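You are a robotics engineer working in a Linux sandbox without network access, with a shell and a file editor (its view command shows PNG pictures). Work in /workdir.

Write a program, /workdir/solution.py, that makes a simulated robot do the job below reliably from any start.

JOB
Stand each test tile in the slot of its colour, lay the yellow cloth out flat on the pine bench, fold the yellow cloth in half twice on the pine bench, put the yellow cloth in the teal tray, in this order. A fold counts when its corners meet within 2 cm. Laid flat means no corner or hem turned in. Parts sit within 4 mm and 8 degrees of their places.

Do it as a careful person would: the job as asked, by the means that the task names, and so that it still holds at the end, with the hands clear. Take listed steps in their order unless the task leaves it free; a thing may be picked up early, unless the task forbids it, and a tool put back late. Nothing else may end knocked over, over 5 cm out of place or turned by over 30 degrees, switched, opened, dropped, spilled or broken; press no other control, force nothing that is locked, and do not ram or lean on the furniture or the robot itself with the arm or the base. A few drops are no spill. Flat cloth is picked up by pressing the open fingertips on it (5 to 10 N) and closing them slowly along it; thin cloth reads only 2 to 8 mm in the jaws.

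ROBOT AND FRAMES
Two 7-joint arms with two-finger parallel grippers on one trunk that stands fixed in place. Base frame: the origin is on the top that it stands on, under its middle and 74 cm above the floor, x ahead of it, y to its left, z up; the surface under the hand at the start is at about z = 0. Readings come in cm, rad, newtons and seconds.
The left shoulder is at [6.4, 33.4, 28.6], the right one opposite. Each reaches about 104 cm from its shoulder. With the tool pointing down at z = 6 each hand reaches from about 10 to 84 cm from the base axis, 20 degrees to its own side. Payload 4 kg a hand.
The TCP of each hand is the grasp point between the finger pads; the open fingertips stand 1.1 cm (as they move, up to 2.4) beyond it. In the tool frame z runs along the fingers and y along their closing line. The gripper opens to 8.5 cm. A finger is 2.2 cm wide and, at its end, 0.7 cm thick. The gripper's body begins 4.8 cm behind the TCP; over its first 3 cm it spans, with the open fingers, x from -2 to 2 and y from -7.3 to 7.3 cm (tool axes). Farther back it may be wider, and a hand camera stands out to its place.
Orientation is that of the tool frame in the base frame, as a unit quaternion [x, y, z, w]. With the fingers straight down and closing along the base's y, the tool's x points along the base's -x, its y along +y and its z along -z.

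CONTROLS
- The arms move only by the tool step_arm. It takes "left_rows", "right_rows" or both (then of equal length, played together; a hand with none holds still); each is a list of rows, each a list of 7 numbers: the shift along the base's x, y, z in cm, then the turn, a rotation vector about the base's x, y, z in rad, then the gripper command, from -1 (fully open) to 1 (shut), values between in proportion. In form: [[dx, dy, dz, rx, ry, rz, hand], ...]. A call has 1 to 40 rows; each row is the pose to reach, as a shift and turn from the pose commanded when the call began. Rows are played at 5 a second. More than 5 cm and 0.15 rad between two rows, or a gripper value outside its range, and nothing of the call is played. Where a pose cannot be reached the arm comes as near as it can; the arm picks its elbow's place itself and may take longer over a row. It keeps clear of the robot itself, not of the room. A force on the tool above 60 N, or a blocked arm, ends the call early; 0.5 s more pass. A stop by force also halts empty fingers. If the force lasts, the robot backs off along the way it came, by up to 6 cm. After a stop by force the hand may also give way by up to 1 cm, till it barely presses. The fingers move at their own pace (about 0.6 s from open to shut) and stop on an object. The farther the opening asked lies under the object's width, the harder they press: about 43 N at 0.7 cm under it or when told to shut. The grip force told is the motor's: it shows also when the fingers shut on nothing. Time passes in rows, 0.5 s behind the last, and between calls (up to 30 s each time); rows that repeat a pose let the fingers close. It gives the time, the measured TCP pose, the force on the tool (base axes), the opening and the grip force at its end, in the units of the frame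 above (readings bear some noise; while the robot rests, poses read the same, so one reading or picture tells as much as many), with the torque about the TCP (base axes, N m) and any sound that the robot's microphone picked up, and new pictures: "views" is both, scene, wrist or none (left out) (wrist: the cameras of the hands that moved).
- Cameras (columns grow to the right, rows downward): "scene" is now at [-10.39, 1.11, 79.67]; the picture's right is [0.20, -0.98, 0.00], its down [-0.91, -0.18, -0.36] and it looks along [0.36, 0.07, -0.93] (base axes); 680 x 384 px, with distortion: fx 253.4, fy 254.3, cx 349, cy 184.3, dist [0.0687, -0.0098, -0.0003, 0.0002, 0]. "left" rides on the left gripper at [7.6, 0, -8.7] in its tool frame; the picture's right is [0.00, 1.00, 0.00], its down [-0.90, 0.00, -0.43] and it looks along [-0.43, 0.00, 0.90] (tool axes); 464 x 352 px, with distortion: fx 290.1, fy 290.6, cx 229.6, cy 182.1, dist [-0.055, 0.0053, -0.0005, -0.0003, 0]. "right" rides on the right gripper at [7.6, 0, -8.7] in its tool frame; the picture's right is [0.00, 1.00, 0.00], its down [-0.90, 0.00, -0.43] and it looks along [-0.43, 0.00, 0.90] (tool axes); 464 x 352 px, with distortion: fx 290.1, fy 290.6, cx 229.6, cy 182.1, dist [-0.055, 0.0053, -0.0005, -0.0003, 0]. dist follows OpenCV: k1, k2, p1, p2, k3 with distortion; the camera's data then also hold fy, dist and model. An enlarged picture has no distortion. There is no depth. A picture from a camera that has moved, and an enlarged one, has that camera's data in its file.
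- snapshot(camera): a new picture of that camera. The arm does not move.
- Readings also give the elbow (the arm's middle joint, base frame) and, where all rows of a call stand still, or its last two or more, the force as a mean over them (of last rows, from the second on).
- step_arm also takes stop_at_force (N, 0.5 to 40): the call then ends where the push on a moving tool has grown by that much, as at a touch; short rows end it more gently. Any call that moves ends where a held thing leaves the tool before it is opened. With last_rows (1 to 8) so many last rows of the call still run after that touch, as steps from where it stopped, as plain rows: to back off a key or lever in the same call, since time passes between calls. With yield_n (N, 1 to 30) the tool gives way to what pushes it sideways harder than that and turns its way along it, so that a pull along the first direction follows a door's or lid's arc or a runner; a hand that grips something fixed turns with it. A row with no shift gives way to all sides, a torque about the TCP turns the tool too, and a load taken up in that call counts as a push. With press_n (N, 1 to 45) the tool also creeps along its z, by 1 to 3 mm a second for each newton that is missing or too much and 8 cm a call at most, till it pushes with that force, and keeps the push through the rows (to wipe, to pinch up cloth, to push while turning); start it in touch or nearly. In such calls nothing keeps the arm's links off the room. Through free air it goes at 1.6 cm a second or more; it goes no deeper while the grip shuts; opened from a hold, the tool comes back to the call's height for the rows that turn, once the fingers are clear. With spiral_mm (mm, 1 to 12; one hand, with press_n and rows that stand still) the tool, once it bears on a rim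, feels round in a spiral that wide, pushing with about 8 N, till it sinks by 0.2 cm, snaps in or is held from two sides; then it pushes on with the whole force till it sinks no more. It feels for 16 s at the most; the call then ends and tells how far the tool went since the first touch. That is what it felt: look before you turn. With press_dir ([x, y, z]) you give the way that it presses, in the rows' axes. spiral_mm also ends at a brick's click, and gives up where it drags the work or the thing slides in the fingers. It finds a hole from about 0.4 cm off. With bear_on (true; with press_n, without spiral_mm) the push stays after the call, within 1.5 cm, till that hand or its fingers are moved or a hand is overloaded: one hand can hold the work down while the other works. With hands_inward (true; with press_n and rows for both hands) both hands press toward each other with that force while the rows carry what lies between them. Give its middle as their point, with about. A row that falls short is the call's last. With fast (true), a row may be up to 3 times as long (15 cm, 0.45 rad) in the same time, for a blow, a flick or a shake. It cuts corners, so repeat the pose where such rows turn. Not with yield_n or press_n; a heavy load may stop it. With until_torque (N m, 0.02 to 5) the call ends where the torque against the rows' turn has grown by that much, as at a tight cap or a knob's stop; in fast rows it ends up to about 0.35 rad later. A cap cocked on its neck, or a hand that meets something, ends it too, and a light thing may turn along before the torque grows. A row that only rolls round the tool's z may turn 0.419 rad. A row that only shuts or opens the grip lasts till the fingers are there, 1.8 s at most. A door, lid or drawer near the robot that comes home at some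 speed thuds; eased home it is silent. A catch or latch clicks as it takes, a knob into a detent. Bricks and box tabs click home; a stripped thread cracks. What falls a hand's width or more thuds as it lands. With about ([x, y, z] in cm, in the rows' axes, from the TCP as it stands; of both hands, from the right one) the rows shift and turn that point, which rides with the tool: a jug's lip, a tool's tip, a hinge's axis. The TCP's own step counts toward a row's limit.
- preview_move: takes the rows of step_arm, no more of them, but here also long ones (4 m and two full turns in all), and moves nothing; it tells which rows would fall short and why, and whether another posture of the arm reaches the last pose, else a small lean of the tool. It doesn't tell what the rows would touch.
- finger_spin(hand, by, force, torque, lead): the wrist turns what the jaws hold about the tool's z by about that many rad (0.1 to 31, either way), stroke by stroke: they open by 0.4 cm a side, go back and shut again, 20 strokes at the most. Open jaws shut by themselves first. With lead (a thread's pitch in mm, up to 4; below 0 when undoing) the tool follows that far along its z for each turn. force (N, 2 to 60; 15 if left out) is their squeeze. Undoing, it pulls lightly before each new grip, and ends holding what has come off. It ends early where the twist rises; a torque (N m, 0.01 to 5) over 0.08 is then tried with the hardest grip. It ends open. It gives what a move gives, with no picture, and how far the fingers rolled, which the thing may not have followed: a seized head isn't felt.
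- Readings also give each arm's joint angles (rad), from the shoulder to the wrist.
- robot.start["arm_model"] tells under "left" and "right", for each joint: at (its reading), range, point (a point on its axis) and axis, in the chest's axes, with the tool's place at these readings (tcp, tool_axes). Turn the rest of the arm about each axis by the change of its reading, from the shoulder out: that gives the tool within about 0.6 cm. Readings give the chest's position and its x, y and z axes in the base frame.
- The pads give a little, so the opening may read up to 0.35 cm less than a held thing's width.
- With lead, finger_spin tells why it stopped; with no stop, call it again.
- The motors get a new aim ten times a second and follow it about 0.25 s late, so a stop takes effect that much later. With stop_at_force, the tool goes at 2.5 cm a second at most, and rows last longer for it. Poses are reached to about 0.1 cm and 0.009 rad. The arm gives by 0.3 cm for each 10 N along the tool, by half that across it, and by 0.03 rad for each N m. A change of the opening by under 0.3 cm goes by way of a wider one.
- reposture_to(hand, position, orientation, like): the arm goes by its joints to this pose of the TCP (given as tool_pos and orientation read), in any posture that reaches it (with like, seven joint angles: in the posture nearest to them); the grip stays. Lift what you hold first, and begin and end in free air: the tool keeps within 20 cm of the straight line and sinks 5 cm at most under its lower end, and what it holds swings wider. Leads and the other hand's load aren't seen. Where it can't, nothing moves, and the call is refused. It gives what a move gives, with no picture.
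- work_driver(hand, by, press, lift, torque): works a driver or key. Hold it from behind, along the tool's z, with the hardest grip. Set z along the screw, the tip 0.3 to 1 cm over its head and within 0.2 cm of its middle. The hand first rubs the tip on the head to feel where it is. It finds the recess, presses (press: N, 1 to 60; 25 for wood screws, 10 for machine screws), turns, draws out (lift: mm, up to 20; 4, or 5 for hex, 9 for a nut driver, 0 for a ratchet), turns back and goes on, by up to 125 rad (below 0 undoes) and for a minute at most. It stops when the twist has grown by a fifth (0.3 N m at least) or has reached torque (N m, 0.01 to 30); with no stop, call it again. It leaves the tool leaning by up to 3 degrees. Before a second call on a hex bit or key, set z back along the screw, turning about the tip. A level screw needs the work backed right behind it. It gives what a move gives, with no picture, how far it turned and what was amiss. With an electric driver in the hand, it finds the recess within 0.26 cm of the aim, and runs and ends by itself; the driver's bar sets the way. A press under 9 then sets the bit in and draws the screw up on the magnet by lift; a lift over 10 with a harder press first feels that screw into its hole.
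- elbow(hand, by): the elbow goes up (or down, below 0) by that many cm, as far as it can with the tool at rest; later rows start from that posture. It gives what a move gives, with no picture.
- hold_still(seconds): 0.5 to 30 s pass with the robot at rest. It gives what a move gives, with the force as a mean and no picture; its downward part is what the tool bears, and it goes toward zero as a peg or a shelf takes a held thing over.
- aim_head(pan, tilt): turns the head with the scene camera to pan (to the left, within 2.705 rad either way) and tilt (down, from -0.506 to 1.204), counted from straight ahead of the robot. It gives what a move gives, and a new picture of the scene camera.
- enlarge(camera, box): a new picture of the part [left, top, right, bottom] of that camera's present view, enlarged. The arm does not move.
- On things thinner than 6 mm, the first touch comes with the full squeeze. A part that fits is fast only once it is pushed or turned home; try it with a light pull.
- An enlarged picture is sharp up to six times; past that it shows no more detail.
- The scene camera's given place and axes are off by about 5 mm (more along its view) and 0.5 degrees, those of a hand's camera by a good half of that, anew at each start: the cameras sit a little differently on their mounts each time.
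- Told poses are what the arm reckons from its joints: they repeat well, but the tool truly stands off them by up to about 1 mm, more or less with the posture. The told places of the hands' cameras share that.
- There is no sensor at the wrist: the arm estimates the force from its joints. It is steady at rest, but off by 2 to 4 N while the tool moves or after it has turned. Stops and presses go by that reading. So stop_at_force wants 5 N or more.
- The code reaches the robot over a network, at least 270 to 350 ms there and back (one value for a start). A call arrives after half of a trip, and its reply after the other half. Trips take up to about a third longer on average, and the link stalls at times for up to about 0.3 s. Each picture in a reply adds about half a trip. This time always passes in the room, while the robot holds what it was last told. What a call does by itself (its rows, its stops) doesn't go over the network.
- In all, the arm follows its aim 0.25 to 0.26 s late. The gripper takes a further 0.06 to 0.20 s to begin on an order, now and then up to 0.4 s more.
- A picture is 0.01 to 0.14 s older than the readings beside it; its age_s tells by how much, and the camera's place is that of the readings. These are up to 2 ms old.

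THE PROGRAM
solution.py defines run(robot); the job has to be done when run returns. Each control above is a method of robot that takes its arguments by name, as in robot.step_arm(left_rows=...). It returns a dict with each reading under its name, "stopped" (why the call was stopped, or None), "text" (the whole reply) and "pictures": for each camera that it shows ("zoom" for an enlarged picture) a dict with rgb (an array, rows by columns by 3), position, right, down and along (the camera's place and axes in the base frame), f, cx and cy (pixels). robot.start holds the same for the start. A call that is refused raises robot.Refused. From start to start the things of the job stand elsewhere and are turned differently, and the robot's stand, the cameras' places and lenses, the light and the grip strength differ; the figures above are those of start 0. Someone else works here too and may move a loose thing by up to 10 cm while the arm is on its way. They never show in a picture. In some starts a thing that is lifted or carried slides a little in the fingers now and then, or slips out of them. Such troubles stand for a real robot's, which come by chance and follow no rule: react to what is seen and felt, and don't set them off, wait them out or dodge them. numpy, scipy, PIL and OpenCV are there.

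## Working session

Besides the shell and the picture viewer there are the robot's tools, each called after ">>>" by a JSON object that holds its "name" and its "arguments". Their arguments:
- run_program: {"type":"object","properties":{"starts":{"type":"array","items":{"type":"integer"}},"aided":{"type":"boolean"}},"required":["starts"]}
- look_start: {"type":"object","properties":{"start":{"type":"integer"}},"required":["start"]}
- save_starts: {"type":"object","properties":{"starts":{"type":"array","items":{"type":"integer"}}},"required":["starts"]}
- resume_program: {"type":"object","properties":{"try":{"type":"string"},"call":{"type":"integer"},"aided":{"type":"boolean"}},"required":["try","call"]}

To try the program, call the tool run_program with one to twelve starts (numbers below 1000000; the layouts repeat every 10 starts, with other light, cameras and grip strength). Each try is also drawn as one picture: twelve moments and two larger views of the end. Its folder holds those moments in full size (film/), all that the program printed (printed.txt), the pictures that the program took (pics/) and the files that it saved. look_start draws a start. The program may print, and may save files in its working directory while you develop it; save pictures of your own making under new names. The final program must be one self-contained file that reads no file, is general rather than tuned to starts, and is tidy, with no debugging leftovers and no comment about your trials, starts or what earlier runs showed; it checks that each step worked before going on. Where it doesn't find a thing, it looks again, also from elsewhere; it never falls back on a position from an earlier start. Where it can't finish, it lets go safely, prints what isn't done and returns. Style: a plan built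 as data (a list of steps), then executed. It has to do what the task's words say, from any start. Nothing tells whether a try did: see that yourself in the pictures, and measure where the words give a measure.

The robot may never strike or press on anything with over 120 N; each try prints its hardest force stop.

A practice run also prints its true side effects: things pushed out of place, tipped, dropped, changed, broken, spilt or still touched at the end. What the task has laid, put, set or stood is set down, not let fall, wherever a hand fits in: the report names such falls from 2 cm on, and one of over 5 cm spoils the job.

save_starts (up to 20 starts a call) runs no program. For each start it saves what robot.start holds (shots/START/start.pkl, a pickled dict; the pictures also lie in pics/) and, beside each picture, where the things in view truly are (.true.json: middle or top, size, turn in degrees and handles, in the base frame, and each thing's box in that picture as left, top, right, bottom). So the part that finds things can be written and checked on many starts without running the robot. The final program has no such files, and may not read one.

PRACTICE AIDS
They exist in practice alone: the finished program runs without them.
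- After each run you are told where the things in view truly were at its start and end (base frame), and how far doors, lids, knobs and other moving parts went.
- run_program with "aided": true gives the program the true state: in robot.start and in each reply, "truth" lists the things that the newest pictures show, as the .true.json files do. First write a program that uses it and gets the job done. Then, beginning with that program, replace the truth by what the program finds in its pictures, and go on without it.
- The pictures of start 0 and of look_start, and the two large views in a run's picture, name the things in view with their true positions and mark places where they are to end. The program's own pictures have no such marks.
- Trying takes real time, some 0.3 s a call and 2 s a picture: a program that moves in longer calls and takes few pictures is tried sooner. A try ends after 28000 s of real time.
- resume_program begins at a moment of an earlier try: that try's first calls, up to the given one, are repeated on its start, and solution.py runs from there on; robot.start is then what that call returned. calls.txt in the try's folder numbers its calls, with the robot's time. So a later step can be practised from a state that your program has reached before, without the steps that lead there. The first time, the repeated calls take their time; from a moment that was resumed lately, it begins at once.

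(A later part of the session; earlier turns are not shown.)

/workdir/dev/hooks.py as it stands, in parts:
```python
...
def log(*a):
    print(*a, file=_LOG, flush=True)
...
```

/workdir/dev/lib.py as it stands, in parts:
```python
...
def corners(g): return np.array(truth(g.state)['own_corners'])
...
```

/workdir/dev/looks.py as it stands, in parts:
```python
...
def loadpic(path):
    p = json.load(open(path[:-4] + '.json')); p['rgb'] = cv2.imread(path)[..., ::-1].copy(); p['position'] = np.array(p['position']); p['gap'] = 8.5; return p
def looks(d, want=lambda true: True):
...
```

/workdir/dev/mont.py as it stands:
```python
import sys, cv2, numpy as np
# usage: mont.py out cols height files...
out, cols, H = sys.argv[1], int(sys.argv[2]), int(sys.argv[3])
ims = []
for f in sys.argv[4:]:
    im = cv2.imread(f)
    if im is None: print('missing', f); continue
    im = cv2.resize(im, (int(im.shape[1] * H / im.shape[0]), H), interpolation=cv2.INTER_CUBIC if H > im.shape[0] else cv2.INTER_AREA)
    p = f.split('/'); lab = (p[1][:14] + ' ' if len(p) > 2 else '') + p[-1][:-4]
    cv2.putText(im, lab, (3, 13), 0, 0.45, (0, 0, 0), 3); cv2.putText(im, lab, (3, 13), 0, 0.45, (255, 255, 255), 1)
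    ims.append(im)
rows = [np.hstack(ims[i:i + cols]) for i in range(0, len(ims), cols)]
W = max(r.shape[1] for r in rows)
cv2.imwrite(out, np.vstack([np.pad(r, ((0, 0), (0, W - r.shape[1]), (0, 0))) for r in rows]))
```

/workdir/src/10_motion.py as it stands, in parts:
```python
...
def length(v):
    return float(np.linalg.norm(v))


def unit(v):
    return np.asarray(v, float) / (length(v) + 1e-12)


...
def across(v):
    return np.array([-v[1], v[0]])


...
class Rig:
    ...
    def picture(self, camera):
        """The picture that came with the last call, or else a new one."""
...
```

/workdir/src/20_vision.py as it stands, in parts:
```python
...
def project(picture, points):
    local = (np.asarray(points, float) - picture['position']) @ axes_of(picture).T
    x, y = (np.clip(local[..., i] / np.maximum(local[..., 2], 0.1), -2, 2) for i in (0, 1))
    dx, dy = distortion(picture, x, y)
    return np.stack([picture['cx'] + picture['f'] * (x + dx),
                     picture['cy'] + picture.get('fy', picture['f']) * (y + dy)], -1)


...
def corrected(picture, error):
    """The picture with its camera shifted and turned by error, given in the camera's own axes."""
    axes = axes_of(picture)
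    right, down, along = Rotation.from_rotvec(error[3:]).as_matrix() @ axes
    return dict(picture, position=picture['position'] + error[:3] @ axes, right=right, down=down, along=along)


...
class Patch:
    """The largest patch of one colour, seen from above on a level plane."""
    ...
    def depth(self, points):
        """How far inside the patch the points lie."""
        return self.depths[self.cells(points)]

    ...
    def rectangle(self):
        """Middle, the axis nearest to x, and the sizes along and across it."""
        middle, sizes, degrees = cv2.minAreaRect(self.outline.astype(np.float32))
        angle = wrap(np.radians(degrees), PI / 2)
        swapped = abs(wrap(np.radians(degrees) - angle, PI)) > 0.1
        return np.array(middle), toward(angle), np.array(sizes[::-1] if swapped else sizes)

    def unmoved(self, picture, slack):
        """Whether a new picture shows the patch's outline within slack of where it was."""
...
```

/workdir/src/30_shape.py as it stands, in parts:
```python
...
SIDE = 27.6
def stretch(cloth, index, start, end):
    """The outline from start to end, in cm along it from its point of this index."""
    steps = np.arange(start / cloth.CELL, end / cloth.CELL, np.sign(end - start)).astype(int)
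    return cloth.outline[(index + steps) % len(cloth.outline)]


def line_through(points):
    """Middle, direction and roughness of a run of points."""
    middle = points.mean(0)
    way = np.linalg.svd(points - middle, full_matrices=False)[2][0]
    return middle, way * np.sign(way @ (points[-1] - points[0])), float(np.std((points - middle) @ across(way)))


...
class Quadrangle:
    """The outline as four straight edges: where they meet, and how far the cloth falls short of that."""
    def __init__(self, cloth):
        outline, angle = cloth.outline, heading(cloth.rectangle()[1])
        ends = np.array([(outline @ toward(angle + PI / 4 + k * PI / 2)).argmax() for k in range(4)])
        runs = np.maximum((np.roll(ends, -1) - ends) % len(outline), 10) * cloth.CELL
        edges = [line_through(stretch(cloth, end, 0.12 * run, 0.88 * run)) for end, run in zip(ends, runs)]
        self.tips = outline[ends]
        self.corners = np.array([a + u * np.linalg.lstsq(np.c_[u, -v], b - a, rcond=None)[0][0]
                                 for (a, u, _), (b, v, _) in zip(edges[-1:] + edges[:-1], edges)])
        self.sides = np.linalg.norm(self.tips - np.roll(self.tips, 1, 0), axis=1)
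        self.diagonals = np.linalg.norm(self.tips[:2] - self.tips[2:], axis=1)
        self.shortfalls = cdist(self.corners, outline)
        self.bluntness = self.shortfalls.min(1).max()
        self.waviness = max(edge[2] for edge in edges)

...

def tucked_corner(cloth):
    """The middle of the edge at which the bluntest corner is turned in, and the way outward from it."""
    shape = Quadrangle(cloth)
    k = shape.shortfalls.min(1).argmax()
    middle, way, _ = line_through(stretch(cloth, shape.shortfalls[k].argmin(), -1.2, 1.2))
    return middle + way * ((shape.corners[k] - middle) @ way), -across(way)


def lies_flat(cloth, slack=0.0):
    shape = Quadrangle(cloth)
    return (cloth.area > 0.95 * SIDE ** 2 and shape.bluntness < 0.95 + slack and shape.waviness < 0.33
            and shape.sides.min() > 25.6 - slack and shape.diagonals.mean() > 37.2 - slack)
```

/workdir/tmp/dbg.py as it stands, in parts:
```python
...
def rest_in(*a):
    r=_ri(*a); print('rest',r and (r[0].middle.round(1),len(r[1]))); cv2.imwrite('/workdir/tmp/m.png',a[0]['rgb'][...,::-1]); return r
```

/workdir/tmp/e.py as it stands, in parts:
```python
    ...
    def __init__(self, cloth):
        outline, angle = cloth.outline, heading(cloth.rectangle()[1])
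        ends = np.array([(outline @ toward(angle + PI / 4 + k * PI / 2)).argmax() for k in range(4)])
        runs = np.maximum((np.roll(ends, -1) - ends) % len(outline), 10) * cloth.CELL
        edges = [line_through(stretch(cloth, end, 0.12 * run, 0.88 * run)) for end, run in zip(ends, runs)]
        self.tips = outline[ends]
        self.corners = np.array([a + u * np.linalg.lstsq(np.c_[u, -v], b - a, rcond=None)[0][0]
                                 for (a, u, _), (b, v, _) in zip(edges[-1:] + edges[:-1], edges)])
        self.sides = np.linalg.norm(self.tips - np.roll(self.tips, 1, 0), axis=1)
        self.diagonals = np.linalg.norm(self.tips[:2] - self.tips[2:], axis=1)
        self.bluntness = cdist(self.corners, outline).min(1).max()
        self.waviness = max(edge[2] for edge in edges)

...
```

```bash
cd /workdir; grep -n "untuck\|scoop\|== cloth 2[6-9]\|== cloth 3[3-5]\|moved" runs/036_start17/log.txt | grep -v "59\.[58]" | cut -c1-260 | tail -32; grep -n -B3 "MOVED" runs/036_start15/log.txt | cut -c1-200 | head -12; grep -n -B8 "passed its limit" runs/036_start16/log.txt | sed -e 's/\[\[.*\]\]//' | cut -c1-190
```

```text
45:      moved teal tray [46.7, -17.4, 1.3] -> [46.7, -43.5, 1.3] 93.0 0
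297:== cloth 26 t 583.8 [ 38.8 -11.1] [27.5 27.9] misfit [2.41 0.11] open 0.98 sides [27.2, 27.3, 24.4, 24.2] diag 39.1 33.4 z [0.1, 0.6, 0.1, 0.1]
300:#206 590.5 untuck/hover l[50.21, 0.1, 8.15, 2.29, -0.0, 0.0] g3.04 F-1 r[43.02, -31.86, 22.02, 3.14, -0.0, 0.0] g3.96 F-1  
301:#207 592.5 untuck/scoop l[50.11, 0.08, 0.17, 2.29, 0.0, 0.0] g3.04 F-2 [[52.4, -25.2, 0.1], [25.2, -24.3, 0.6], [25.3, 3.0, 0.1], [49.3, -1.2, 0.1]] 
302:#208 595.9 untuck/scoop l[49.02, -0.91, 0.25, 2.29, -0.0, -0.0] g0.16 F-2 [[52.4, -25.2, 0.1], [25.3, -24.2, 0.6], [25.5, 3.2, 0.1], [48.3, -2.0, 0.0]] 
303:#209 600.1 spread_cloth/untuck l[47.61, -2.2, 0.47, 2.29, -0.0, -0.0] g0.16 F-2 [[52.4, -25.1, 0.1], [25.3, -24.2, 0.6], [25.5, 3.2, 0.1], [49.3, -1.1, 0.2]] 
304:#210 604.0 spread_cloth/untuck l[51.71, 1.33, -0.18, 2.29, -0.0, 0.0] g5.27 F5 [[57.4, -20.2, 0.1], [30.5, -18.9, 0.5], [31.3, 6.9, 0.1], [54.9, 3.7, 0.5]] 
305:#211 606.5 untuck/let_go l[51.55, 1.47, 9.72, 2.29, 0.0, 0.0] g5.53 F-2  
308:== cloth 27 t 609.8 [44.3 -6.1] [27.2 27.5] misfit [4.09 0.57] open 0.91 sides [26.9, 25.8, 23.9, 24.2] diag 37.6 33.5 z [0.1, 0.5, 0.1, 0.4]
320:== cloth 28 t 627.1 [46.7 -5.5] [25.9 27.9] misfit [1.25 0.24] open 0.90 sides [25.9, 23.6, 25.5, 27.0] diag 36.0 36.1 z [-1.5, 0.3, 0.1, -2.9]
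335:== cloth 29 t 662.2 [ 31.9 -14. ] [25.8 25.6] misfit [2.04 0.32] open 0.77 sides [25.6, 18.3, 21.9, 20.2] diag 32.3 28.6 z [0.7, 0.1, 0.1, 0.1]
349:      moved blue work shorts [40.1, 16.9, 3.4] -> [40.2, 17.0, 3.3] None None
373:== cloth 33 t 741.5 [ 46.  -13.3] [25.5 27.8] misfit [2.69 0.33] open 0.85 sides [24.7, 16.3, 21.4, 22.6] diag 33.0 26.6 z [0.1, 0.1, 0.1, 0.1]
381:== cloth 34 t 759.0 [ 38.  -11.1] [27.3 28. ] misfit [3.83 0.32] open 0.93 sides [25.4, 19.2, 20.7, 24.0] diag 34.9 27.7 z [0.1, 0.1, 0.1, 0.1]
384:#265 768.4 untuck/hover l[42.95, 12.0, 22.0, 3.14, -0.0, 0.0] g3.96 F-2 r[49.64, -20.56, 8.14, 0.78, 0.0, 0.0] g2.95 F-1  
385:#266 770.4 untuck/scoop r[49.78, -20.51, 0.17, 0.78, 0.0, 0.0] g2.95 F-1 [[24.5, -24.8, 0.1], [28.3, 0.3, 0.1], [47.5, 1.4, 0.1], [47.9, -19.3, 0.0]] 
386:#267 773.9 untuck/scoop r[48.61, -19.54, 0.28, 0.79, -0.0, 0.0] g0.16 F-0 [[24.5, -24.8, 0.1], [28.4, 0.2, 0.1], [47.5, 1.4, 0.1], [46.1, -19.0, 0.1]] 
387:#268 778.2 spread_cloth/untuck r[47.25, -18.08, 0.48, 0.79, -0.0, -0.0] g0.16 F-1 [[24.5, -24.8, 0.1], [28.4, 0.1, 0.1], [47.5, 1.4, 0.1], [47.9, -20.5, 0.1]] 
388:#269 781.7 spread_cloth/untuck r[51.09, -21.89, -0.32, 0.79, 0.0, -0.01] g5.60 F8 [[27.4, -27.2, 0.1], [31.6, -2.7, 0.1], [50.0, -1.1, 0.1], [53.2, -26.1, 0.2]] 
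389:#270 783.7 untuck/let_go r[51.04, -21.99, 9.94, 0.79, -0.0, -0.0] g5.53 F-2  
393:== cloth 35 t 787.2 [ 41.  -13.9] [27.5 27.6] misfit [2.97 0.53] open 0.89 sides [24.9, 18.6, 24.9, 25.8] diag 34.5 31.7 z [0.1, 0.1, 0.1, 0.1]
115-#70 231.5 find/look l[42.98, 22.2, 22.03, 2.45, -0.0, 0.0] g4.00 F2 r[36.38, -5.51, 41.11, 2.36, -0.21, 0.22] g8.52 F1 [[47.4, -22.8, 0.1], [26.8, -5.7, 0.1], [25.9, -5.9, 0.1], [47.0, -22.9, 0.7]
116-== cloth 10 t 231.5 [40.7 -9.9] [27.8 14.3] misfit [1.04 0.14] open 0.51 sides [26.8, 0.9, 27.1, 0.7] diag 27.3 26.5 z [0.1, 0.1, 0.1, 0.7]
117-#71 236.6 take/hover l[43.67, -4.83, 8.19, 4.02, 0.22, 0.27] g4.96 F1 r[37.42, -12.81, 8.23, 0.88, -0.0, -0.0] g4.96 F0  
118:   > MOVED? yellow
--
121-#72 241.5 find/look l[43.04, 22.17, 21.93, 4.02, 0.0, 0.01] g3.96 F2 r[40.67, -3.7, 41.12, 1.57, 0.0, 0.3] g8.48 F1 [[47.4, -22.8, 0.1], [26.8, -5.7, 0.1], [25.9, -5.9, 0.1], [47.0, -22.9, 0.7]] 
122-== cloth 11 t 241.5 [40.6 -9.9] [27.9 14.3] misfit [0.93 0.15] open 0.51 sides [26.8, 0.9, 27.1, 0.7] diag 27.3 26.5 z [0.1, 0.1, 0.1, 0.7]
123-#73 245.7 take/hover l[43.69, -4.74, 8.26, 4.02, 0.22, 0.27] g5.00 F0 r[37.42, -12.71, 8.21, 0.88, -0.0, 0.0] g5.00 F1  
124:   > MOVED? yellow
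--
127-#74 249.5 find/look l[43.01, 22.27, 21.97, 4.02, 0.0, -0.0] g4.00 F1 r[40.57, -3.7, 41.21, 1.57, 0.0, 0.3] g8.48 F1 [[47.4, -22.8, 0.1], [26.8, -5.7, 0.1], [25.9, -5.9, 0.1], [47.0, -22.9, 0.7]] 
128-== cloth 12 t 249.5 [40.7 -9.9] [27.8 14.3] misfit [1.   0.14] open 0.51 sides [26.8, 0.9, 27.1, 0.7] diag 27.3 26.5 z [0.1, 0.1, 0.1, 0.7]
81-== cloth 5 t 148.8 [ 25.3 -12. ] [21.  21.4] misfit [2.46 0.78] open 0.39 sides [26.5, 17.0, 18.2, 12.9] diag 15.8 18.7 z [0.1, 0.1, 0.1, 0.1]
82-   > preview 48 every row is in reach
83-#49 153.3 hover/unwind  
84-      REPO [1.1, 0.0, -0.0, 2.2, 0.3, 1.2, -2.4] [7.0, -33.0, 71.0] [1.2, 0.3, 0.0, 1.6, 0.0, 1.3, -1.8] [22.7, -20.8, 22.0, 2.0, -0.2, 0.4, 8.5]
85-#50 158.4 take/hover l[35.91, -13.82, 8.19, 1.06, 0.0, -0.01] g3.96 F-2 r[22.54, -20.87, 8.22, 2.02, -0.17, 0.36] g4.00 F-0  
86-#51 160.5 take/pinch l[36.05, -13.92, 0.47, 1.06, -0.0, 0.0] g3.96 F-0 r[22.66, -20.82, 0.85, 2.03, -0.18, 0.35] g4.00 F-0  
87-#52 163.8 take/pinch l[35.22, -14.45, 0.12, 1.06, -0.0, 0.0] g0.20 F7 r[24.46, -20.14, 0.53, 2.02, -0.18, 0.37] g0.20 F7  
88-#53 165.7 take/pinch l[34.91, -14.38, 1.81, 1.06, 0.0, -0.0] g0.20 F-0 r[24.59, -20.04, 2.47, 2.02, -0.18, 0.36] g0.20 F-1  
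89:#54 168.6 lay_by_hold/carry l[27.19, -9.54, 22.92, 1.64, 0.25, 0.05] g0.20 F-12 r[20.99, -20.09, 23.69, 2.56, 0.09, 0.1] g0.20 F3  STOP stopped in row 10 (right hand): the force on the to
```

```bash
cd /workdir; sed -n '/^def run(robot)/,$p' runs/034_start4/solution.py | tail -32 | cut -c1-260; cat dev/looks.py; ls runs/036_start15/pics | sed -n '1,400p' | grep -n "07[01]" | head; grep -n "^7[01]\b\|^ *7[01][ :.]" runs/036_start15/calls.txt | cut -c1-200
```

```text
    r = job.rig.call('enlarge', camera=hand, box=list(box)); im = cv2.resize(r['pictures']['zoom']['rgb'], (300, 262), interpolation=cv2.INTER_AREA)
    cv2.putText(im, hand[0] + ' ' + name, (3, 14), 0, 0.5, (255, 255, 255), 1); _SHOTS.append(im); n = 6
    rows = [np.hstack((_SHOTS[i:i + n] + [_SHOTS[0] * 0] * n)[:n]) for i in range(0, len(_SHOTS), n)]
    cv2.imwrite('shots.png', np.vstack(rows)[..., ::-1])
def flap_of(cloth):
    shape = Quadrangle(cloth); d = cdist(shape.corners, cloth.outline); k = d.min(1).argmax(); i = d[k].argmin()
    mid, way, _ = line_through(stretch(cloth, i, -1.2, 1.2)); out = -across(way)
    depth = (shape.corners[k] - mid) @ out
    return shape.corners[k] - out * depth, out, depth
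def run(robot):
    job = quick_job(robot, -26); rig = job.rig; job.last_seen['cloth'] = np.array([35, -26.])
    for variant in (0, 1, 2):
        cloth = job.find('cloth'); hinge, out, depth = flap_of(cloth)
        log('FLAP', hinge.round(1), out.round(2), round(depth, 2), defects())
        if depth < 0.9: break
        if variant == 2: tug(job, cloth, -1); break
        hand = 'left' if hinge[1] > cloth.middle[1] else 'right'
        def rel(name):
            zoom(job, hand, '%d %s' % (variant, name)); c = true_corners(); c = c[np.linalg.norm(c[:, :2] - hinge, axis=1).argmin()]
            log('REL', variant, name, round((c[:2] - hinge) @ out, 1), round((c[:2] - hinge) @ across(out), 1), c[2], 'gap', rig.gap(hand))
        base = min(grip_options(hand, hinge, out, 3.2), key=lambda o: o[0] + 0.3 * abs(o[1][3] - PI))[1]
        def at(outer, z, gap, lean=0): return altered(base, xy=hinge + out * (outer - gap / 2), z=z, gap=gap, lean=base[4:6] + out * lean)
        g = 3.0
        job.hover({hand: at(0.7, 0, g)}, cloth, 3)
        rig.move({hand: at(0.7, 0.1, g)}, step=2.5)
        rig.move({hand: [at(0.7 - g * s, z, g * (1 - s)) for s, z in ((.1, .05), (.2, .05), (.3, .1), (.4, .3), (.5, .6), (.6, .9), (.7, 1.0), (.75, 1.0), (.75, 1.0), (.75, .6), (.75, .3), (.8, .3), (.9, .3), (1, .3), (1, .3))]})
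        rel('shut')
        rig.move({hand: [at(0.7 - g, 2.2, 0), at(0.7 - g, 2.2, 0, -0.6), at(-g, 1.0, 0, -0.6), at(-1 - g, 0.6, 0, -0.6), at(-1.3 - g, 0.4, 0)]}, step=0.9, despite_loss=True); rel('low')
        rig.press({hand: [altered(at(-1.3 - g + 5.5 * s, 0, 5.5 * s), z=rig.aim[hand][2]) for s in np.r_[np.zeros(4), np.linspace(0, 1, 8), 1]]}, 8); rel('open')
        rig.move({hand: altered(rig.aim[hand], z=5)}, despite_loss=True); rel('free')
        rig.move({hand: altered(rig.aim[hand], z=10)})
    cloth = job.find('cloth'); log('END', defects())
# yields (name, patch, true corners, line) for each cloth look of a run
import glob, json, re, sys
exec(''.join(open(f).read() for f in sorted(glob.glob('/workdir/src/[123]*.py'))))
def loadpic(path):
    p = json.load(open(path[:-4] + '.json')); p['rgb'] = cv2.imread(path)[..., ::-1].copy(); p['position'] = np.array(p['position']); p['gap'] = 8.5; return p
def looks(d, want=lambda true: True):
    L = open(d + '/log.txt').read().split('\n'); err = np.zeros(6)
    pics = [(f, np.array(json.load(open(f[:-4] + '.json'))['position'])) for f in sorted(glob.glob(d + '/pics/*right.png'))]
    pics = [p for p in pics if p[1][2] > 45]; last = None
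    for i, l in enumerate(L):
        if '> camera_error [' in l: err = np.array(eval(l.split('camera_error')[1].split('(')[0]))
        if l.startswith('== cloth'):
            prev = next(x for x in L[i::-1] if x.startswith('#')); m = re.search(r'(\[\[.*\]\])', prev)
            if not m: continue
            true = np.array(eval(m.group(1)))
            if not want(true) or (last is not None and np.abs(last - true).max() < 0.3): continue
            last = true; n = int(prev.split()[0][1:]); r = eval(re.search(r' r(\[.*?\])', prev).group(1))
            cam = np.array(r[:3]) + rotation(np.r_[r, 0]).apply([7.6, 0, -11.1]); mid = np.array(re.search(r't \S+ \[(.*?)\]', l).group(1).split(), float)
            size = np.array(re.search(r'\] \[(.*?)\]', l).group(1).split(), float)
            for f, at in pics[::-1]:
                if length(at - cam) < 1.5:
                    P = Patch(corrected(loadpic(f), err), 'yellow', mid, 0.2)
                    if P.area > 50 and length(P.rectangle()[0] - mid) < 0.3 and length(P.rectangle()[2] - size) < 0.4:
                        yield d[5:] + ' ' + l.split()[2], P, true, f; break
70:70 231.5 s step_arm
71:71 236.6 s step_arm
```

```bash
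cd /workdir; cat > dev/t12.py <<'E'
exec(open('dev/looks.py').read())
d='runs/036_start15'
L=open(d+'/log.txt').read().split('\n')
err=[np.array(eval(l.split('camera_error')[1].split('(')[0])) for l in L if '> camera_error [' in l][0]
name,P,true,f=[x for x in looks(d, lambda t: abs(t[0,0]-47.4)<.2)][0]
fs=sorted(glob.glob(d+'/pics/*.png')); i=fs.index(f); print(f, [x[-16:] for x in fs[i-2:i+5]])
ims=[]
for g in fs[i+1:i+4]:
    p=loadpic(g); p['gap']=5.0
    if p['position'][2]>30: continue
    if 'right' in g: p=corrected(p,err)
    N=Patch(p,'yellow',P.origin+P.HALF,0.2)
    v=np.dstack([P.mask*120,N.raw*N.seen*200,N.seen*80]).astype(np.uint8)[100:350,100:350]
    ims.append(np.hstack([p['rgb'][...,::-1],cv2.resize(v,(352,352))])); print(g,P.unmoved(p,1.0))
cv2.imwrite('tmp/m.png',np.vstack(ims))
E
python3 dev/t12.py
```

```text
runs/036_start15/pics/111_right.png ['cs/110_right.png', 'ics/111_left.png', 'cs/111_right.png', 'ics/115_left.png', 'cs/115_right.png', 'ics/124_left.png', 'cs/124_right.png']
runs/036_start15/pics/115_left.png True
runs/036_start15/pics/115_right.png True
```

View /workdir/tmp/m.png

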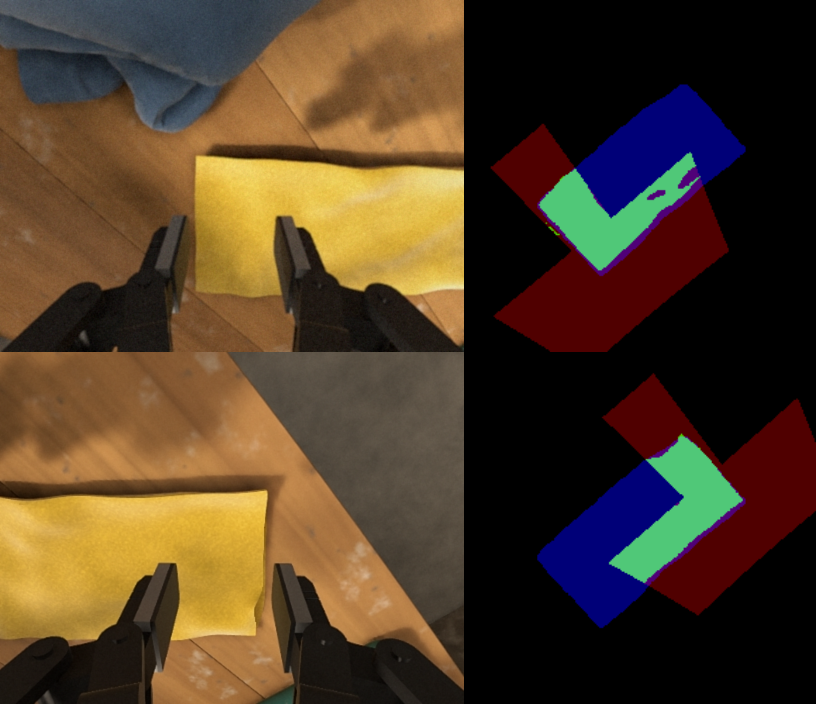

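```bash
cd /workdir; sed -i 's/for g in fs\[i+1:i+4\]:/for g in [x for x in fs[:i] if json.load(open(x[:-4]+".json"))["position"][2]<30 and "scene" not in x][-2:]:/' dev/t12.py; python3 dev/t12.py
```

```text
runs/036_start15/pics/111_right.png ['cs/110_right.png', 'ics/111_left.png', 'cs/111_right.png', 'ics/115_left.png', 'cs/115_right.png', 'ics/124_left.png', 'cs/124_right.png']
runs/036_start15/pics/110_left.png False
runs/036_start15/pics/110_right.png True
```

View /workdir/tmp/m.png

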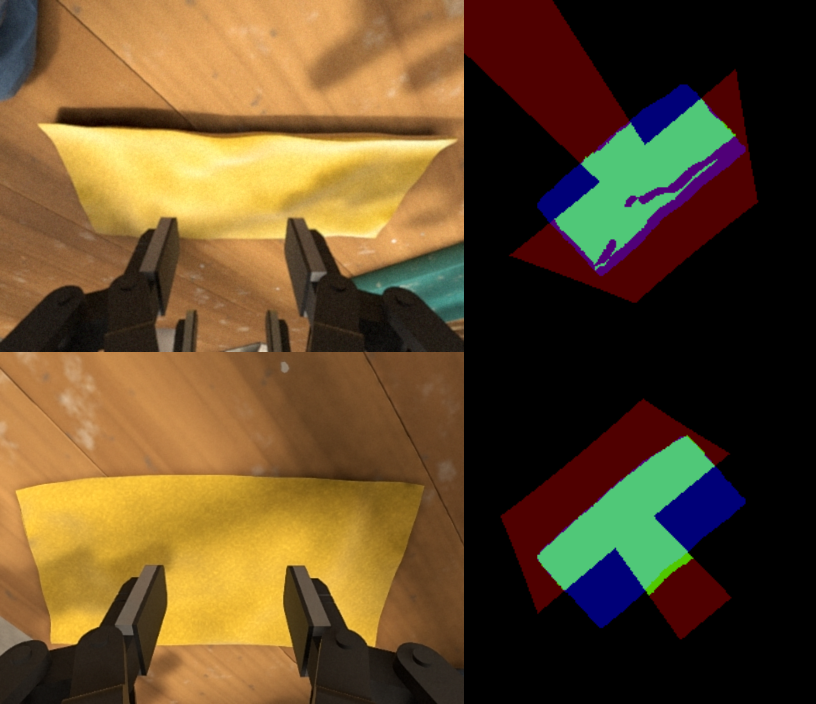

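```bash
cd /workdir
cat > dev/t13.py <<'E'
exec(open('dev/looks.py').read())
import pickle
out=[]
def want(t):
    s=[np.linalg.norm(t[i,:2]-t[(i+1)%4,:2]) for i in range(4)]
    return min(s)>17 and min(s)<26
for d in sorted(glob.glob('runs/036_*')+glob.glob('runs/032_*')+glob.glob('runs/030_*')):
    try:
        for name,P,true,f in looks(d,want):
            if P.area/SIDE**2>0.83:
                out.append((name,f,P.origin+P.HALF,true,{k:P.picture[k] for k in ('position','right','down','along')}))
    except Exception as e: print(d,repr(e))
pickle.dump(out,open('tmp/near.pkl','wb')); print(len(out))
E
time python3 dev/t13.py
```

```text
143
real	0m27.137s
user	0m24.055s
sys	0m3.940s
```

```bash
cd /workdir; cat > dev/t14.py <<'E'
exec(open('dev/looks.py').read())
import pickle
np.set_printoptions(suppress=True,linewidth=200)
def near():
    for name,f,c,true,cam in pickle.load(open('tmp/near.pkl','rb')):
        p=loadpic(f); p.update(cam); yield name,Patch(p,'yellow',c,0.2),true
if __name__=='__main__':
  ims=[]
  for name,P,true in near():
    Q=Quadrangle(P); size=P.rectangle()[2]
    if Q.bluntness>1.8 or Q.sides.min()>25.8: continue
    row=[]
    for k in range(4):
        a,b=Q.corners[k-1],Q.corners[k]; t=unit(b-a); n=across(t)
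        ins=np.sort((true[:,:2]-a)@n)[:2]
        S=np.linspace(.12,.88,20)[:,None,None]; D=np.arange(.5,8,.25)[None,:,None]
        pts=(a+S*(b-a)+D*n); px=project(P.picture,np.concatenate([pts,np.full(pts.shape[:2]+(1,),.2)],2))
        L=map_coordinates(P.picture['tints'][...,2],[px[...,1],px[...,0]],order=1,mode='nearest')
        prof=np.median(L-L[:,-8:].mean(1,keepdims=True),0)
        row.append('%s %.2f'%(ins.round(1),np.ptp(prof[1:16])))
    print(name,'%.2f'%(P.area/SIDE**2),Q.sides.round(1),' | '.join(row))
E
python3 dev/t14.py | cut -c1-170
```

```text
030_start0 6 0.87 [26.7 23.6 23.3 25.9] [0.7 0.7] 0.04 | [-2.8  0.8] 0.06 | [0.2 2.3] 0.05 | [-0.2  0.5] 0.02
030_start0 9 0.93 [25.2 24.9 26.3 26.7] [0.5 0.8] 0.04 | [-0.7 -0.2] 0.04 | [-0.2  0.5] 0.03 | [0.5 0.8] 0.02
030_start0 10 0.91 [26.5 24.8 22.7 26.5] [0.5 0.8] 0.03 | [-1.2  1.2] 0.04 | [0.1 2.7] 0.02 | [0.2 0.7] 0.01
030_start10 5 0.91 [22.9 25.8 27.3 24.5] [0.7 2.7] 0.09 | [0.7 1.8] 0.07 | [0.1 0.5] 0.03 | [0.1 1.6] 0.01
030_start10 6 0.96 [23.3 26.4 27.3 26.1] [-0.2  1.7] 0.05 | [0.6 2. ] 0.06 | [-0.1  0.1] 0.08 | [0.3 1.4] 0.01
030_start10 8 0.98 [24.1 26.9 26.6 26.3] [0.1 0.8] 0.06 | [1.1 1.1] 0.04 | [-0.5  0.4] 0.05 | [0.1 0.9] 0.02
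030_start11 11 0.96 [26.5 25.3 25.9 26.9] [0.5 0.9] 0.03 | [-0.   1.1] 0.03 | [-1.5  0.2] 0.04 | [0.  0.3] 0.01
030_start2 6 0.88 [24.3 25.8 26.  24.6] [0.5 1.9] 0.07 | [-0.5 -0. ] 0.05 | [0.1 0.7] 0.09 | [-2.1  1.1] 0.03
030_start3 14 0.92 [26.5 25.2 23.  26.3] [-0.5  0.6] 0.03 | [0.2 0.8] 0.05 | [0.2 1.3] 0.07 | [0.9 1. ] 0.02
030_start3 15 0.93 [26.3 27.1 26.2 25.1] [-0.4  1. ] 0.02 | [-0.1  0.4] 0.03 | [0.1 0.2] 0.06 | [-1.2  0.2] 0.05
030_start4 7 0.90 [25.3 26.8 25.1 24.3] [-0.2  1.6] 0.02 | [-0.  1.] 0.03 | [0.2 2.4] 0.07 | [-3.   1.2] 0.10
030_start4 9 0.87 [22.  26.2 26.6 24.1] [0.  3.2] 0.03 | [-0.4 -0. ] 0.09 | [0.6 1.2] 0.04 | [-0.1  0.5] 0.12
030_start4 10 0.96 [26.4 26.8 26.1 25.6] [-0.1  0.7] 0.02 | [-0.1  0.8] 0.03 | [0.1 0.9] 0.07 | [-0.9  0.1] 0.06
030_start5 6 0.93 [26.1 26.6 26.7 24.8] [0.3 1.2] 0.04 | [-0.4  0.5] 0.02 | [-0.3  0.4] 0.05 | [-1.1  0.1] 0.03
030_start5 15 0.86 [20.7 26.2 26.9 26.9] [-0.4  2.4] 0.03 | [-1.2  2.9] 0.15 | [0.5 1. ] 0.02 | [0.4 0.8] 0.01
030_start5 16 0.83 [22.2 23.7 24.9 25.8] [-0.4  1. ] 0.03 | [-2.   3.2] 0.03 | [1.6 1.9] 0.03 | [-0.2  1.1] 0.01
030_start5 17 0.87 [22.7 25.6 26.2 27. ] [-0.4  0.7] 0.01 | [-1.7  2.8] 0.10 | [0.1 0.5] 0.07 | [0.6 1.2] 0.01
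030_start5 18 0.88 [23.3 25.8 25.8 26.6] [-0.1  0.5] 0.04 | [-1.2  2.1] 0.07 | [0.  0.6] 0.02 | [0.6 1.1] 0.01
030_start6 9 0.89 [23.8 25.7 25.8 25.7] [-0.2  2.2] 0.02 | [-0.3  0.5] 0.04 | [0.7 1.6] 0.03 | [-2.6  0.9] 0.11
030_start6 10 0.92 [25.5 26.6 25.6 25.7] [-0.1  2. ] 0.04 | [-0.4  0.4] 0.02 | [0.3 1.5] 0.04 | [-2.5  0.9] 0.13
030_start6 12 0.86 [24.7 26.5 22.7 26. ] [-0.9  2.8] 0.05 | [0.3 0.4] 0.02 | [0.1 0.7] 0.05 | [-0.2  2.8] 0.04
030_start6 13 0.84 [23.4 25.9 23.3 26.1] [-1.   1.9] 0.05 | [0.1 0.4] 0.03 | [0.4 0.5] 0.02 | [-0.2  2.9] 0.03
030_start6 18 0.86 [26.2 24.6 26.5 23. ] [-0.1  3.4] 0.13 | [-0.3  2.6] 0.04 | [0.1 0.4] 0.04 | [-0.4  0.5] 0.06
030_start7 6 0.93 [26.4 27.  27.4 23. ] [1.1 2.5] 0.07 | [-0.1  0. ] 0.04 | [0.1 0.5] 0.02 | [0.5 2.2] 0.02
030_start7 7 0.89 [26.6 25.9 24.3 26. ] [0.6 0.8] 0.04 | [-1.4 -1. ] 0.05 | [-1.1  0.5] 0.02 | [0.  0.4] 0.02
030_start8 6 0.85 [26.1 27.  23.  24.1] [0.2 1.9] 0.04 | [-0.1  0. ] 0.04 | [-0.5 -0. ] 0.04 | [-2.4  2.5] 0.03
030_start8 7 0.87 [27.3 27.1 22.5 25.3] [0.1 0.8] 0.03 | [-0.   0.1] 0.03 | [-0.4 -0.1] 0.03 | [-1.6  2.8] 0.04
030_start8 8 0.91 [25.4 26.1 26.1 25.6] [-0.8  1.1] 0.02 | [-0.1  0.8] 0.02 | [-0.2  0.3] 0.05 | [-2.   0.3] 0.13
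030_start8 11 0.89 [25.7 26.3 23.1 25.8] [-0.5  0.7] 0.02 | [0.9 1. ] 0.04 | [-0.2 -0.2] 0.05 | [-1.5  0.2] 0.17
030_start9 8 0.94 [27.1 26.7 26.2 24.9] [-0.2  1.1] 0.03 | [-0.2  0.4] 0.04 | [-0.6  0.4] 0.04 | [0.6 0.8] 0.03
030_start9 9 0.89 [22.9 26.9 26.9 22.5] [0.2 3.1] 0.05 | [1.  1.3] 0.07 | [-0.2  0.4] 0.03 | [0.5 1.5] 0.03
032_start10 6 0.91 [24.1 26.2 26.5 25.9] [-1.9  0.5] 0.18 | [0.5 0.6] 0.03 | [0.1 0.2] 0.03 | [0.2 1.7] 0.01
032_start10 7 0.96 [24.2 27.1 27.4 26.5] [-0.2  0.5] 0.06 | [-0.7  0.8] 0.05 | [-0.   0.1] 0.07 | [0.1 1.2] 0.01
032_start2 5 0.86 [25.6 21.7 25.7 25.8] [0.9 2.2] 0.09 | [-1.7 -1.3] 0.04 | [0.3 2. ] 0.16 | [-0.6  0.4] 0.05
032_start2 6 0.95 [26.9 25.4 26.6 26.7] [0.4 0.9] 0.06 | [-2.1 -1. ] 0.05 | [-0.1  0.6] 0.10 | [-0.1  1.3] 0.02
032_start3 9 0.86 [26.7 23.6 21.4 26.4] [-0.4 -0.3] 0.02 | [1.1 2.4] 0.05 | [0.3 1.4] 0.05 | [-0.1  0.3] 0.02
032_start3 11 0.91 [27.5 25.7 21.7 27.1] [-0.1  0.2] 0.03 | [1.  1.8] 0.06 | [0.1 1.5] 0.03 | [-0.2  0.3] 0.02
032_start3 12 0.91 [27.5 25.1 21.8 27.3] [-0.   0.1] 0.02 | [1.3 2.3] 0.08 | [0.5 1.3] 0.05 | [-0.3  0.4] 0.02
032_start3 13 0.93 [26.9 25.5 23.8 26.4] [0.3 0.4] 0.03 | [-0.2  0.5] 0.06 | [-0.9  1.6] 0.05 | [-0.   1.2] 0.02
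032_start4 19 0.96 [25.8 27.1 25.7 25.7] [0.1 0.2] 0.04 | [0.1 0.2] 0.04 | [0.  0.4] 0.14 | [1.7 2.6] 0.03
032_start5 9 0.93 [24.5 24.6 26.6 26.2] [0.3 0.8] 0.04 | [0.5 0.8] 0.02 | [0.3 0.5] 0.02 | [0.3 0.4] 0.03
032_start6 8 0.94 [27.  23.9 26.  27.2] [-0.1  0.9] 0.09 | [-0.1  0.3] 0.06 | [-0.5 -0.2] 0.04 | [0.  0.7] 0.01
032_start7 16 0.86 [26.1 25.7 23.  24.1] [1.2 2.7] 0.04 | [0.  0.6] 0.05 | [-2.3  0.9] 0.04 | [-0.3  1.3] 0.02
032_start8 12 0.93 [26.5 26.2 24.  26. ] [-0.   1.2] 0.05 | [0.3 0.3] 0.04 | [-0.   0.2] 0.06 | [0.  0.8] 0.04
032_start9 6 0.84 [22.8 23.5 26.9 24.1] [-0.6  2.7] 0.05 | [-1.5  1. ] 0.02 | [0.8 1.4] 0.11 | [-0.3 -0. ] 0.07
032_start9 7 0.95 [26.3 25.5 26.4 26.3] [-0.4  1.2] 0.03 | [-1.   0.2] 0.03 | [0.1 0.8] 0.03 | [0.2 0.5] 0.03
036_start13 7 0.93 [26.3 25.3 26.4 25.8] [-1.2  1.4] 0.04 | [-0.4  0.4] 0.06 | [0.1 0.6] 0.01 | [-0.2  0. ] 0.01
036_start13 20 0.88 [23.4 25.2 22.7 26.8] [-1.   0.1] 0.09 | [1.6 2.5] 0.05 | [0.9 0.9] 0.04 | [-0.2  2.3] 0.09
036_start13 21 0.96 [26.9 26.8 23.4 26.9] [-0.2 -0.1] 0.03 | [0.9 2.2] 0.05 | [-0.3  0.7] 0.03 | [-0.3  0.8] 0.02
036_start14 9 0.93 [26.3 25.1 26.7 26.9] [0.7 1.5] 0.01 | [-1.7 -0.7] 0.15 | [-0.4 -0.2] 0.04 | [-0.2 -0.1] 0.02
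036_start14 18 0.97 [25.5 26.6 27.1 26.4] [0.3 0.4] 0.04 | [1. 1.] 0.04 | [-0.7 -0.1] 0.05 | [-0.5 -0.2] 0.03
036_start15 6 0.86 [20.8 26.  26.1 25.3] [0.2 4.5] 0.04 | [-2.  -0.6] 0.14 | [0.2 1.1] 0.08 | [0.  1.5] 0.02
036_start15 17 0.95 [26.9 26.5 23.9 26.1] [0.2 0.6] 0.02 | [-0.4  0.5] 0.06 | [0.1 0.2] 0.01 | [0.5 0.9] 0.01
036_start16 9 0.95 [26.9 26.6 23.4 26.6] [-0.   0.3] 0.03 | [0.3 0.4] 0.02 | [-0.3  0.2] 0.02 | [0.3 1.5] 0.12
036_start16 10 0.98 [27.2 27.  25.7 26.6] [-0.1  0.2] 0.02 | [0.  0.4] 0.02 | [-0.1  0.1] 0.02 | [-0.   0.4] 0.11
036_start17 6 0.88 [24.5 26.2 27.6 23. ] [-2.2  3.7] 0.16 | [0.5 2.1] 0.01 | [-0.2  0.1] 0.06 | [0.3 1.2] 0.04
036_start17 7 0.91 [26.6 27.  27.  22.8] [0.  2.8] 0.30 | [0.3 0.8] 0.08 | [-0.4  0.1] 0.03 | [0.  1.3] 0.05
036_start17 8 0.93 [26.3 27.  27.1 23.3] [1.3 2.6] 0.22 | [0.1 0.4] 0.07 | [-0.3  0.2] 0.03 | [0.4 1.5] 0.05
036_start17 9 0.91 [27.1 26.9 26.6 23.1] [-0.9  3. ] 0.19 | [0.2 0.6] 0.09 | [-0.4  0.1] 0.02 | [0.2 1.1] 0.07
036_start17 10 0.83 [27.5 23.2 24.9 21.5] [4.2 4.4] 0.19 | [-0.1  1.2] 0.10 | [-0.   0.9] 0.02 | [-0.8  1.9] 0.04
036_start17 11 0.88 [27.3 23.6 26.5 23. ] [4.1 4.2] 0.17 | [-0.3  1.1] 0.03 | [-0.5 -0.3] 0.03 | [0.8 1.7] 0.03
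036_start17 12 0.88 [27.4 23.4 26.3 23.1] [3.8 4. ] 0.14 | [-0.3  1.1] 0.09 | [-0.7 -0.3] 0.02 | [0.7 1.2] 0.03
036_start17 14 0.85 [27.1 23.  26.9 23.4] [2.8 3.6] 0.17 | [-0.2 -0.2] 0.10 | [-0.2  0. ] 0.04 | [-0.3  0.5] 0.03
036_start17 15 0.91 [27.1 23.6 27.1 24.8] [2.2 3.4] 0.16 | [-0.1  0.8] 0.08 | [-0.2 -0.1] 0.02 | [0.1 0.6] 0.05
036_start17 16 0.89 [27.2 23.1 26.7 25.3] [0.7 3.6] 0.09 | [-0.2  0.7] 0.10 | [-0.2 -0.1] 0.04 | [0.1 0.5] 0.03
036_start17 17 0.91 [27.4 23.2 26.7 25.1] [2.  3.6] 0.17 | [-0.2  1.5] 0.10 | [-0.3 -0.3] 0.02 | [0.2 0.7] 0.04
036_start17 18 0.84 [27.7 22.9 23.9 22.3] [2.6 4.1] 0.19 | [-0.1  1.6] 0.05 | [-0.1  2.2] 0.09 | [-1.3  0.5] 0.18
036_start17 19 0.91 [27.7 23.5 26.6 23.4] [2.7 3.8] 0.15 | [-0.3  1.6] 0.03 | [0.  1.4] 0.04 | [0.3 0.4] 0.03
036_start17 20 0.88 [27.4 23.2 26.5 23.9] [1.1 3.5] 0.12 | [-0.4  1.4] 0.10 | [-0.1  1.3] 0.02 | [0.2 0.3] 0.02
036_start17 21 0.91 [27.4 23.5 26.3 24.2] [2.2 3.8] 0.19 | [-0.3  1.8] 0.09 | [-0.1  1.2] 0.04 | [0.3 0.4] 0.03
036_start17 22 0.88 [27.6 23.1 26.5 23.7] [1.1 3.4] 0.15 | [-0.4  1.7] 0.12 | [-0.1  1.2] 0.02 | [0.3 0.3] 0.02
036_start18 5 0.89 [26.2 25.  24.2 24.9] [-0.   0.6] 0.07 | [0.2 0.3] 0.04 | [-0.2  1.1] 0.03 | [0.  0.2] 0.04
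036_start18 19 0.86 [25.7 22.5 26.4 23.8] [-2.   0.4] 0.06 | [0.2 0.6] 0.02 | [0.1 0.5] 0.12 | [0.2 3.1] 0.02
036_start18 20 0.88 [25.3 23.1 27.1 24.6] [-1.7 -0.2] 0.04 | [0.  0.6] 0.02 | [0.2 0.3] 0.04 | [0.4 3.2] 0.05
036_start18 22 0.87 [24.3 22.  26.6 25.5] [-1.7  0.5] 0.03 | [0.7 1.3] 0.02 | [-0.2  1.8] 0.02 | [1.  3.1] 0.03
036_start18 23 0.86 [26.4 23.  25.7 23.6] [-1.7  0.4] 0.08 | [0.1 0.7] 0.03 | [-0.4  0.8] 0.03 | [0.7 2.9] 0.03
036_start18 24 0.84 [24.7 21.7 24.5 25.5] [-0.8  0.8] 0.07 | [1.  1.8] 0.03 | [-0.6  1.8] 0.07 | [0.3 2.9] 0.04
036_start18 25 0.87 [25.1 23.5 25.5 24.9] [-1.1  0.2] 0.05 | [0.9 1.5] 0.02 | [-0.2  1.7] 0.01 | [0.6 2.9] 0.03
036_start18 26 0.87 [25.9 23.4 25.  24.4] [-1.8  0.2] 0.03 | [0.7 1.5] 0.04 | [-0.4  1.6] 0.02 | [0.5 2.9] 0.02
036_start19 7 0.87 [26.1 26.7 26.  22.4] [0.7 0.9] 0.04 | [-0.2  0.1] 0.03 | [0.2 0.5] 0.02 | [-2.  -0.6] 0.17
036_start20 18 0.91 [26.6 24.5 24.7 26.4] [-0.1  0.5] 0.03 | [-0.1  1.2] 0.03 | [-1.5 -0.2] 0.16 | [0.5 1.2] 0.02
036_start21 8 0.92 [26.3 26.  24.3 25.7] [0.  0.6] 0.03 | [0.6 0.7] 0.03 | [-0.1 -0. ] 0.02 | [-0.5  0.6] 0.02
036_start23 5 0.85 [26.7 25.9 22.1 25.3] [0.4 1.1] 0.05 | [-0.8  0.6] 0.03 | [-2.   1.4] 0.04 | [-0.2  0.3] 0.07
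036_start23 17 0.87 [26.1 24.2 26.8 22.3] [-0.   0.6] 0.02 | [0.1 0.2] 0.07 | [1.9 4.3] 0.04 | [0. 1.] 0.04
036_start23 18 0.90 [26.9 25.6 27.  22.9] [-0.2  0.2] 0.03 | [0.1 0.3] 0.05 | [-0.   3.6] 0.05 | [-0.  1.] 0.02
036_start23 19 0.90 [26.7 26.5 27.2 22.9] [-0.3  0.1] 0.04 | [0.4 0.6] 0.06 | [-1.2  3.2] 0.05 | [-0.1  0.9] 0.02
036_start23 21 0.92 [26.8 27.1 27.1 23.3] [-0.3  0.1] 0.02 | [0.3 0.4] 0.05 | [-0.1  2.7] 0.03 | [-0.1  1.7] 0.01
036_start23 23 0.90 [27.  27.  26.6 21.7] [-0.1  0.4] 0.01 | [0.3 0.3] 0.02 | [-1.  4.] 0.07 | [-0.1  4.1] 0.01
```

```bash
cd /workdir; python3 dev/mont.py tmp/m.png 6 260 runs/036_start18/c{18,19,20,22,23,25}.png runs/036_start23/c{17,18,19,21,23,24}.png runs/032_start3/c{09,10,11,12,13,14}.png
```

```text
(no output)
```

View /workdir/tmp/m.png

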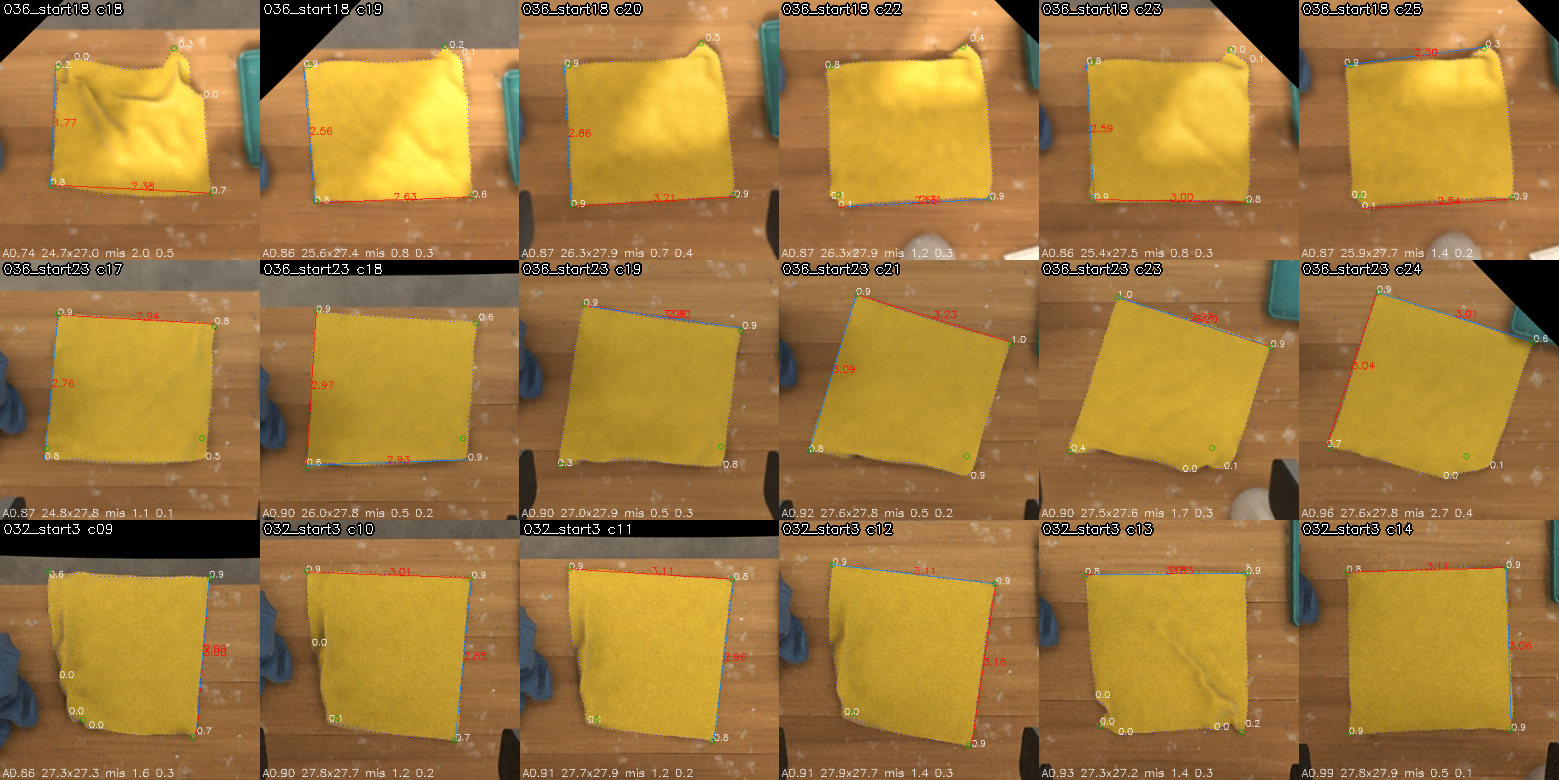

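```bash
cd /workdir; cat > tmp/ed1.py <<'E'
exec(open('dev/ed.py').read())
E
cat dev/ed.py; python3 - <<'E'
s=open('/workdir/src/30_shape.py').read()
a=s.index('def tucked_corner'); b=s.index('def lies_flat')
s=s[:a]+'''def tuck_of(cloth, doubtful):
    """Where the outline falls farthest short of the square that fits it best, and the way outward; or None."""
    shape, found = Quadrangle(cloth), []
    for k, edge in itertools.product(range(4), range(2)):
        along = shape.ways[k] if edge else -across(shape.ways[k - 1])
        local = (cloth.outline - shape.corners[k]) @ np.c_[along, across(along)]
        inside = np.minimum(local, SIDE - local)
        lack = gaussian_filter1d(inside.min(1), 3, mode='wrap')
        index = (lack - 0.04 * inside.max(1)).argmax()
        middle, way, _ = line_through(stretch(cloth, index, -1.3, 1.3))
        fit = (np.exp(-(lack / 0.3) ** 2).sum() - (lack < -0.9).sum()) * cloth.CELL
        if lack[index] > 0.9:
            found.append((fit - 25 * sum(length(middle - spot) < 12 for spot in doubtful), middle, -across(way)))
    fit, *tuck = max(found, key=lambda tuck: tuck[0], default=(0,))
    return tuck if fit > SIDE else None


'''+s[b:]
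s=s.replace("""        self.tips = outline[ends]
""","""        self.tips, self.ways = outline[ends], [edge[1] for edge in edges]
""").replace("""        self.shortfalls = cdist(self.corners, outline)
        self.bluntness = self.shortfalls.min(1).max()
""","""        self.bluntness = cdist(self.corners, outline).min(1).max()
""")
open('/workdir/src/30_shape.py','w').write(s)
E
cat > dev/t15.py <<'E'
exec(open('dev/t14.py').read().split("if __name__")[0])
ims=[]
for name,P,true in near():
    if lies_flat(P): continue
    Q=Quadrangle(P)
    if P.depth(true[:,:2]).max()<1.0 and P.area>0.92*SIDE**2: continue
    T=tuck_of(P,[]); m=P.middle; st=np.arange(-19,19,.2)
    X,Y=np.meshgrid(m[0]-st,m[1]-st,indexing='ij'); px=project(P.picture,np.dstack([X,Y,X*0+.2])).astype(np.float32)
    im=cv2.remap(P.picture['rgb'],px,None,cv2.INTER_LINEAR); f=lambda p:(int((m[1]-p[1]+19)/.2),int((m[0]-p[0]+19)/.2))
    for c in true: cv2.circle(im,f(c),3,(0,0,255),1)
    if T: cv2.arrowedLine(im,f(T[0]),f(T[0]+4*T[1]),(255,0,0),2)
    cv2.putText(im,name.replace('start',''),(50,95),0,.45,(0,0,0),1); ims.append(im)
print(len(ims)); ims=ims[::2][:54]; n=9
cv2.imwrite('tmp/m.png',np.vstack([np.hstack((ims[i:i+n]+[ims[0]*0]*n)[:n]) for i in range(0,len(ims),n)])[...,::-1])
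E
python3 dev/t15.py
```

```text
def sub(path, old, new):
    s=open(path).read(); assert s.count(old)==1, (path, old[:50], s.count(old)); open(path,'w').write(s.replace(old,new))
def between(path, start, end, new):
    s=open(path).read(); i=s.index(start); j=s.index(end,i) if end else len(s); open(path,'w').write(s[:i]+new+s[j:])
112
```

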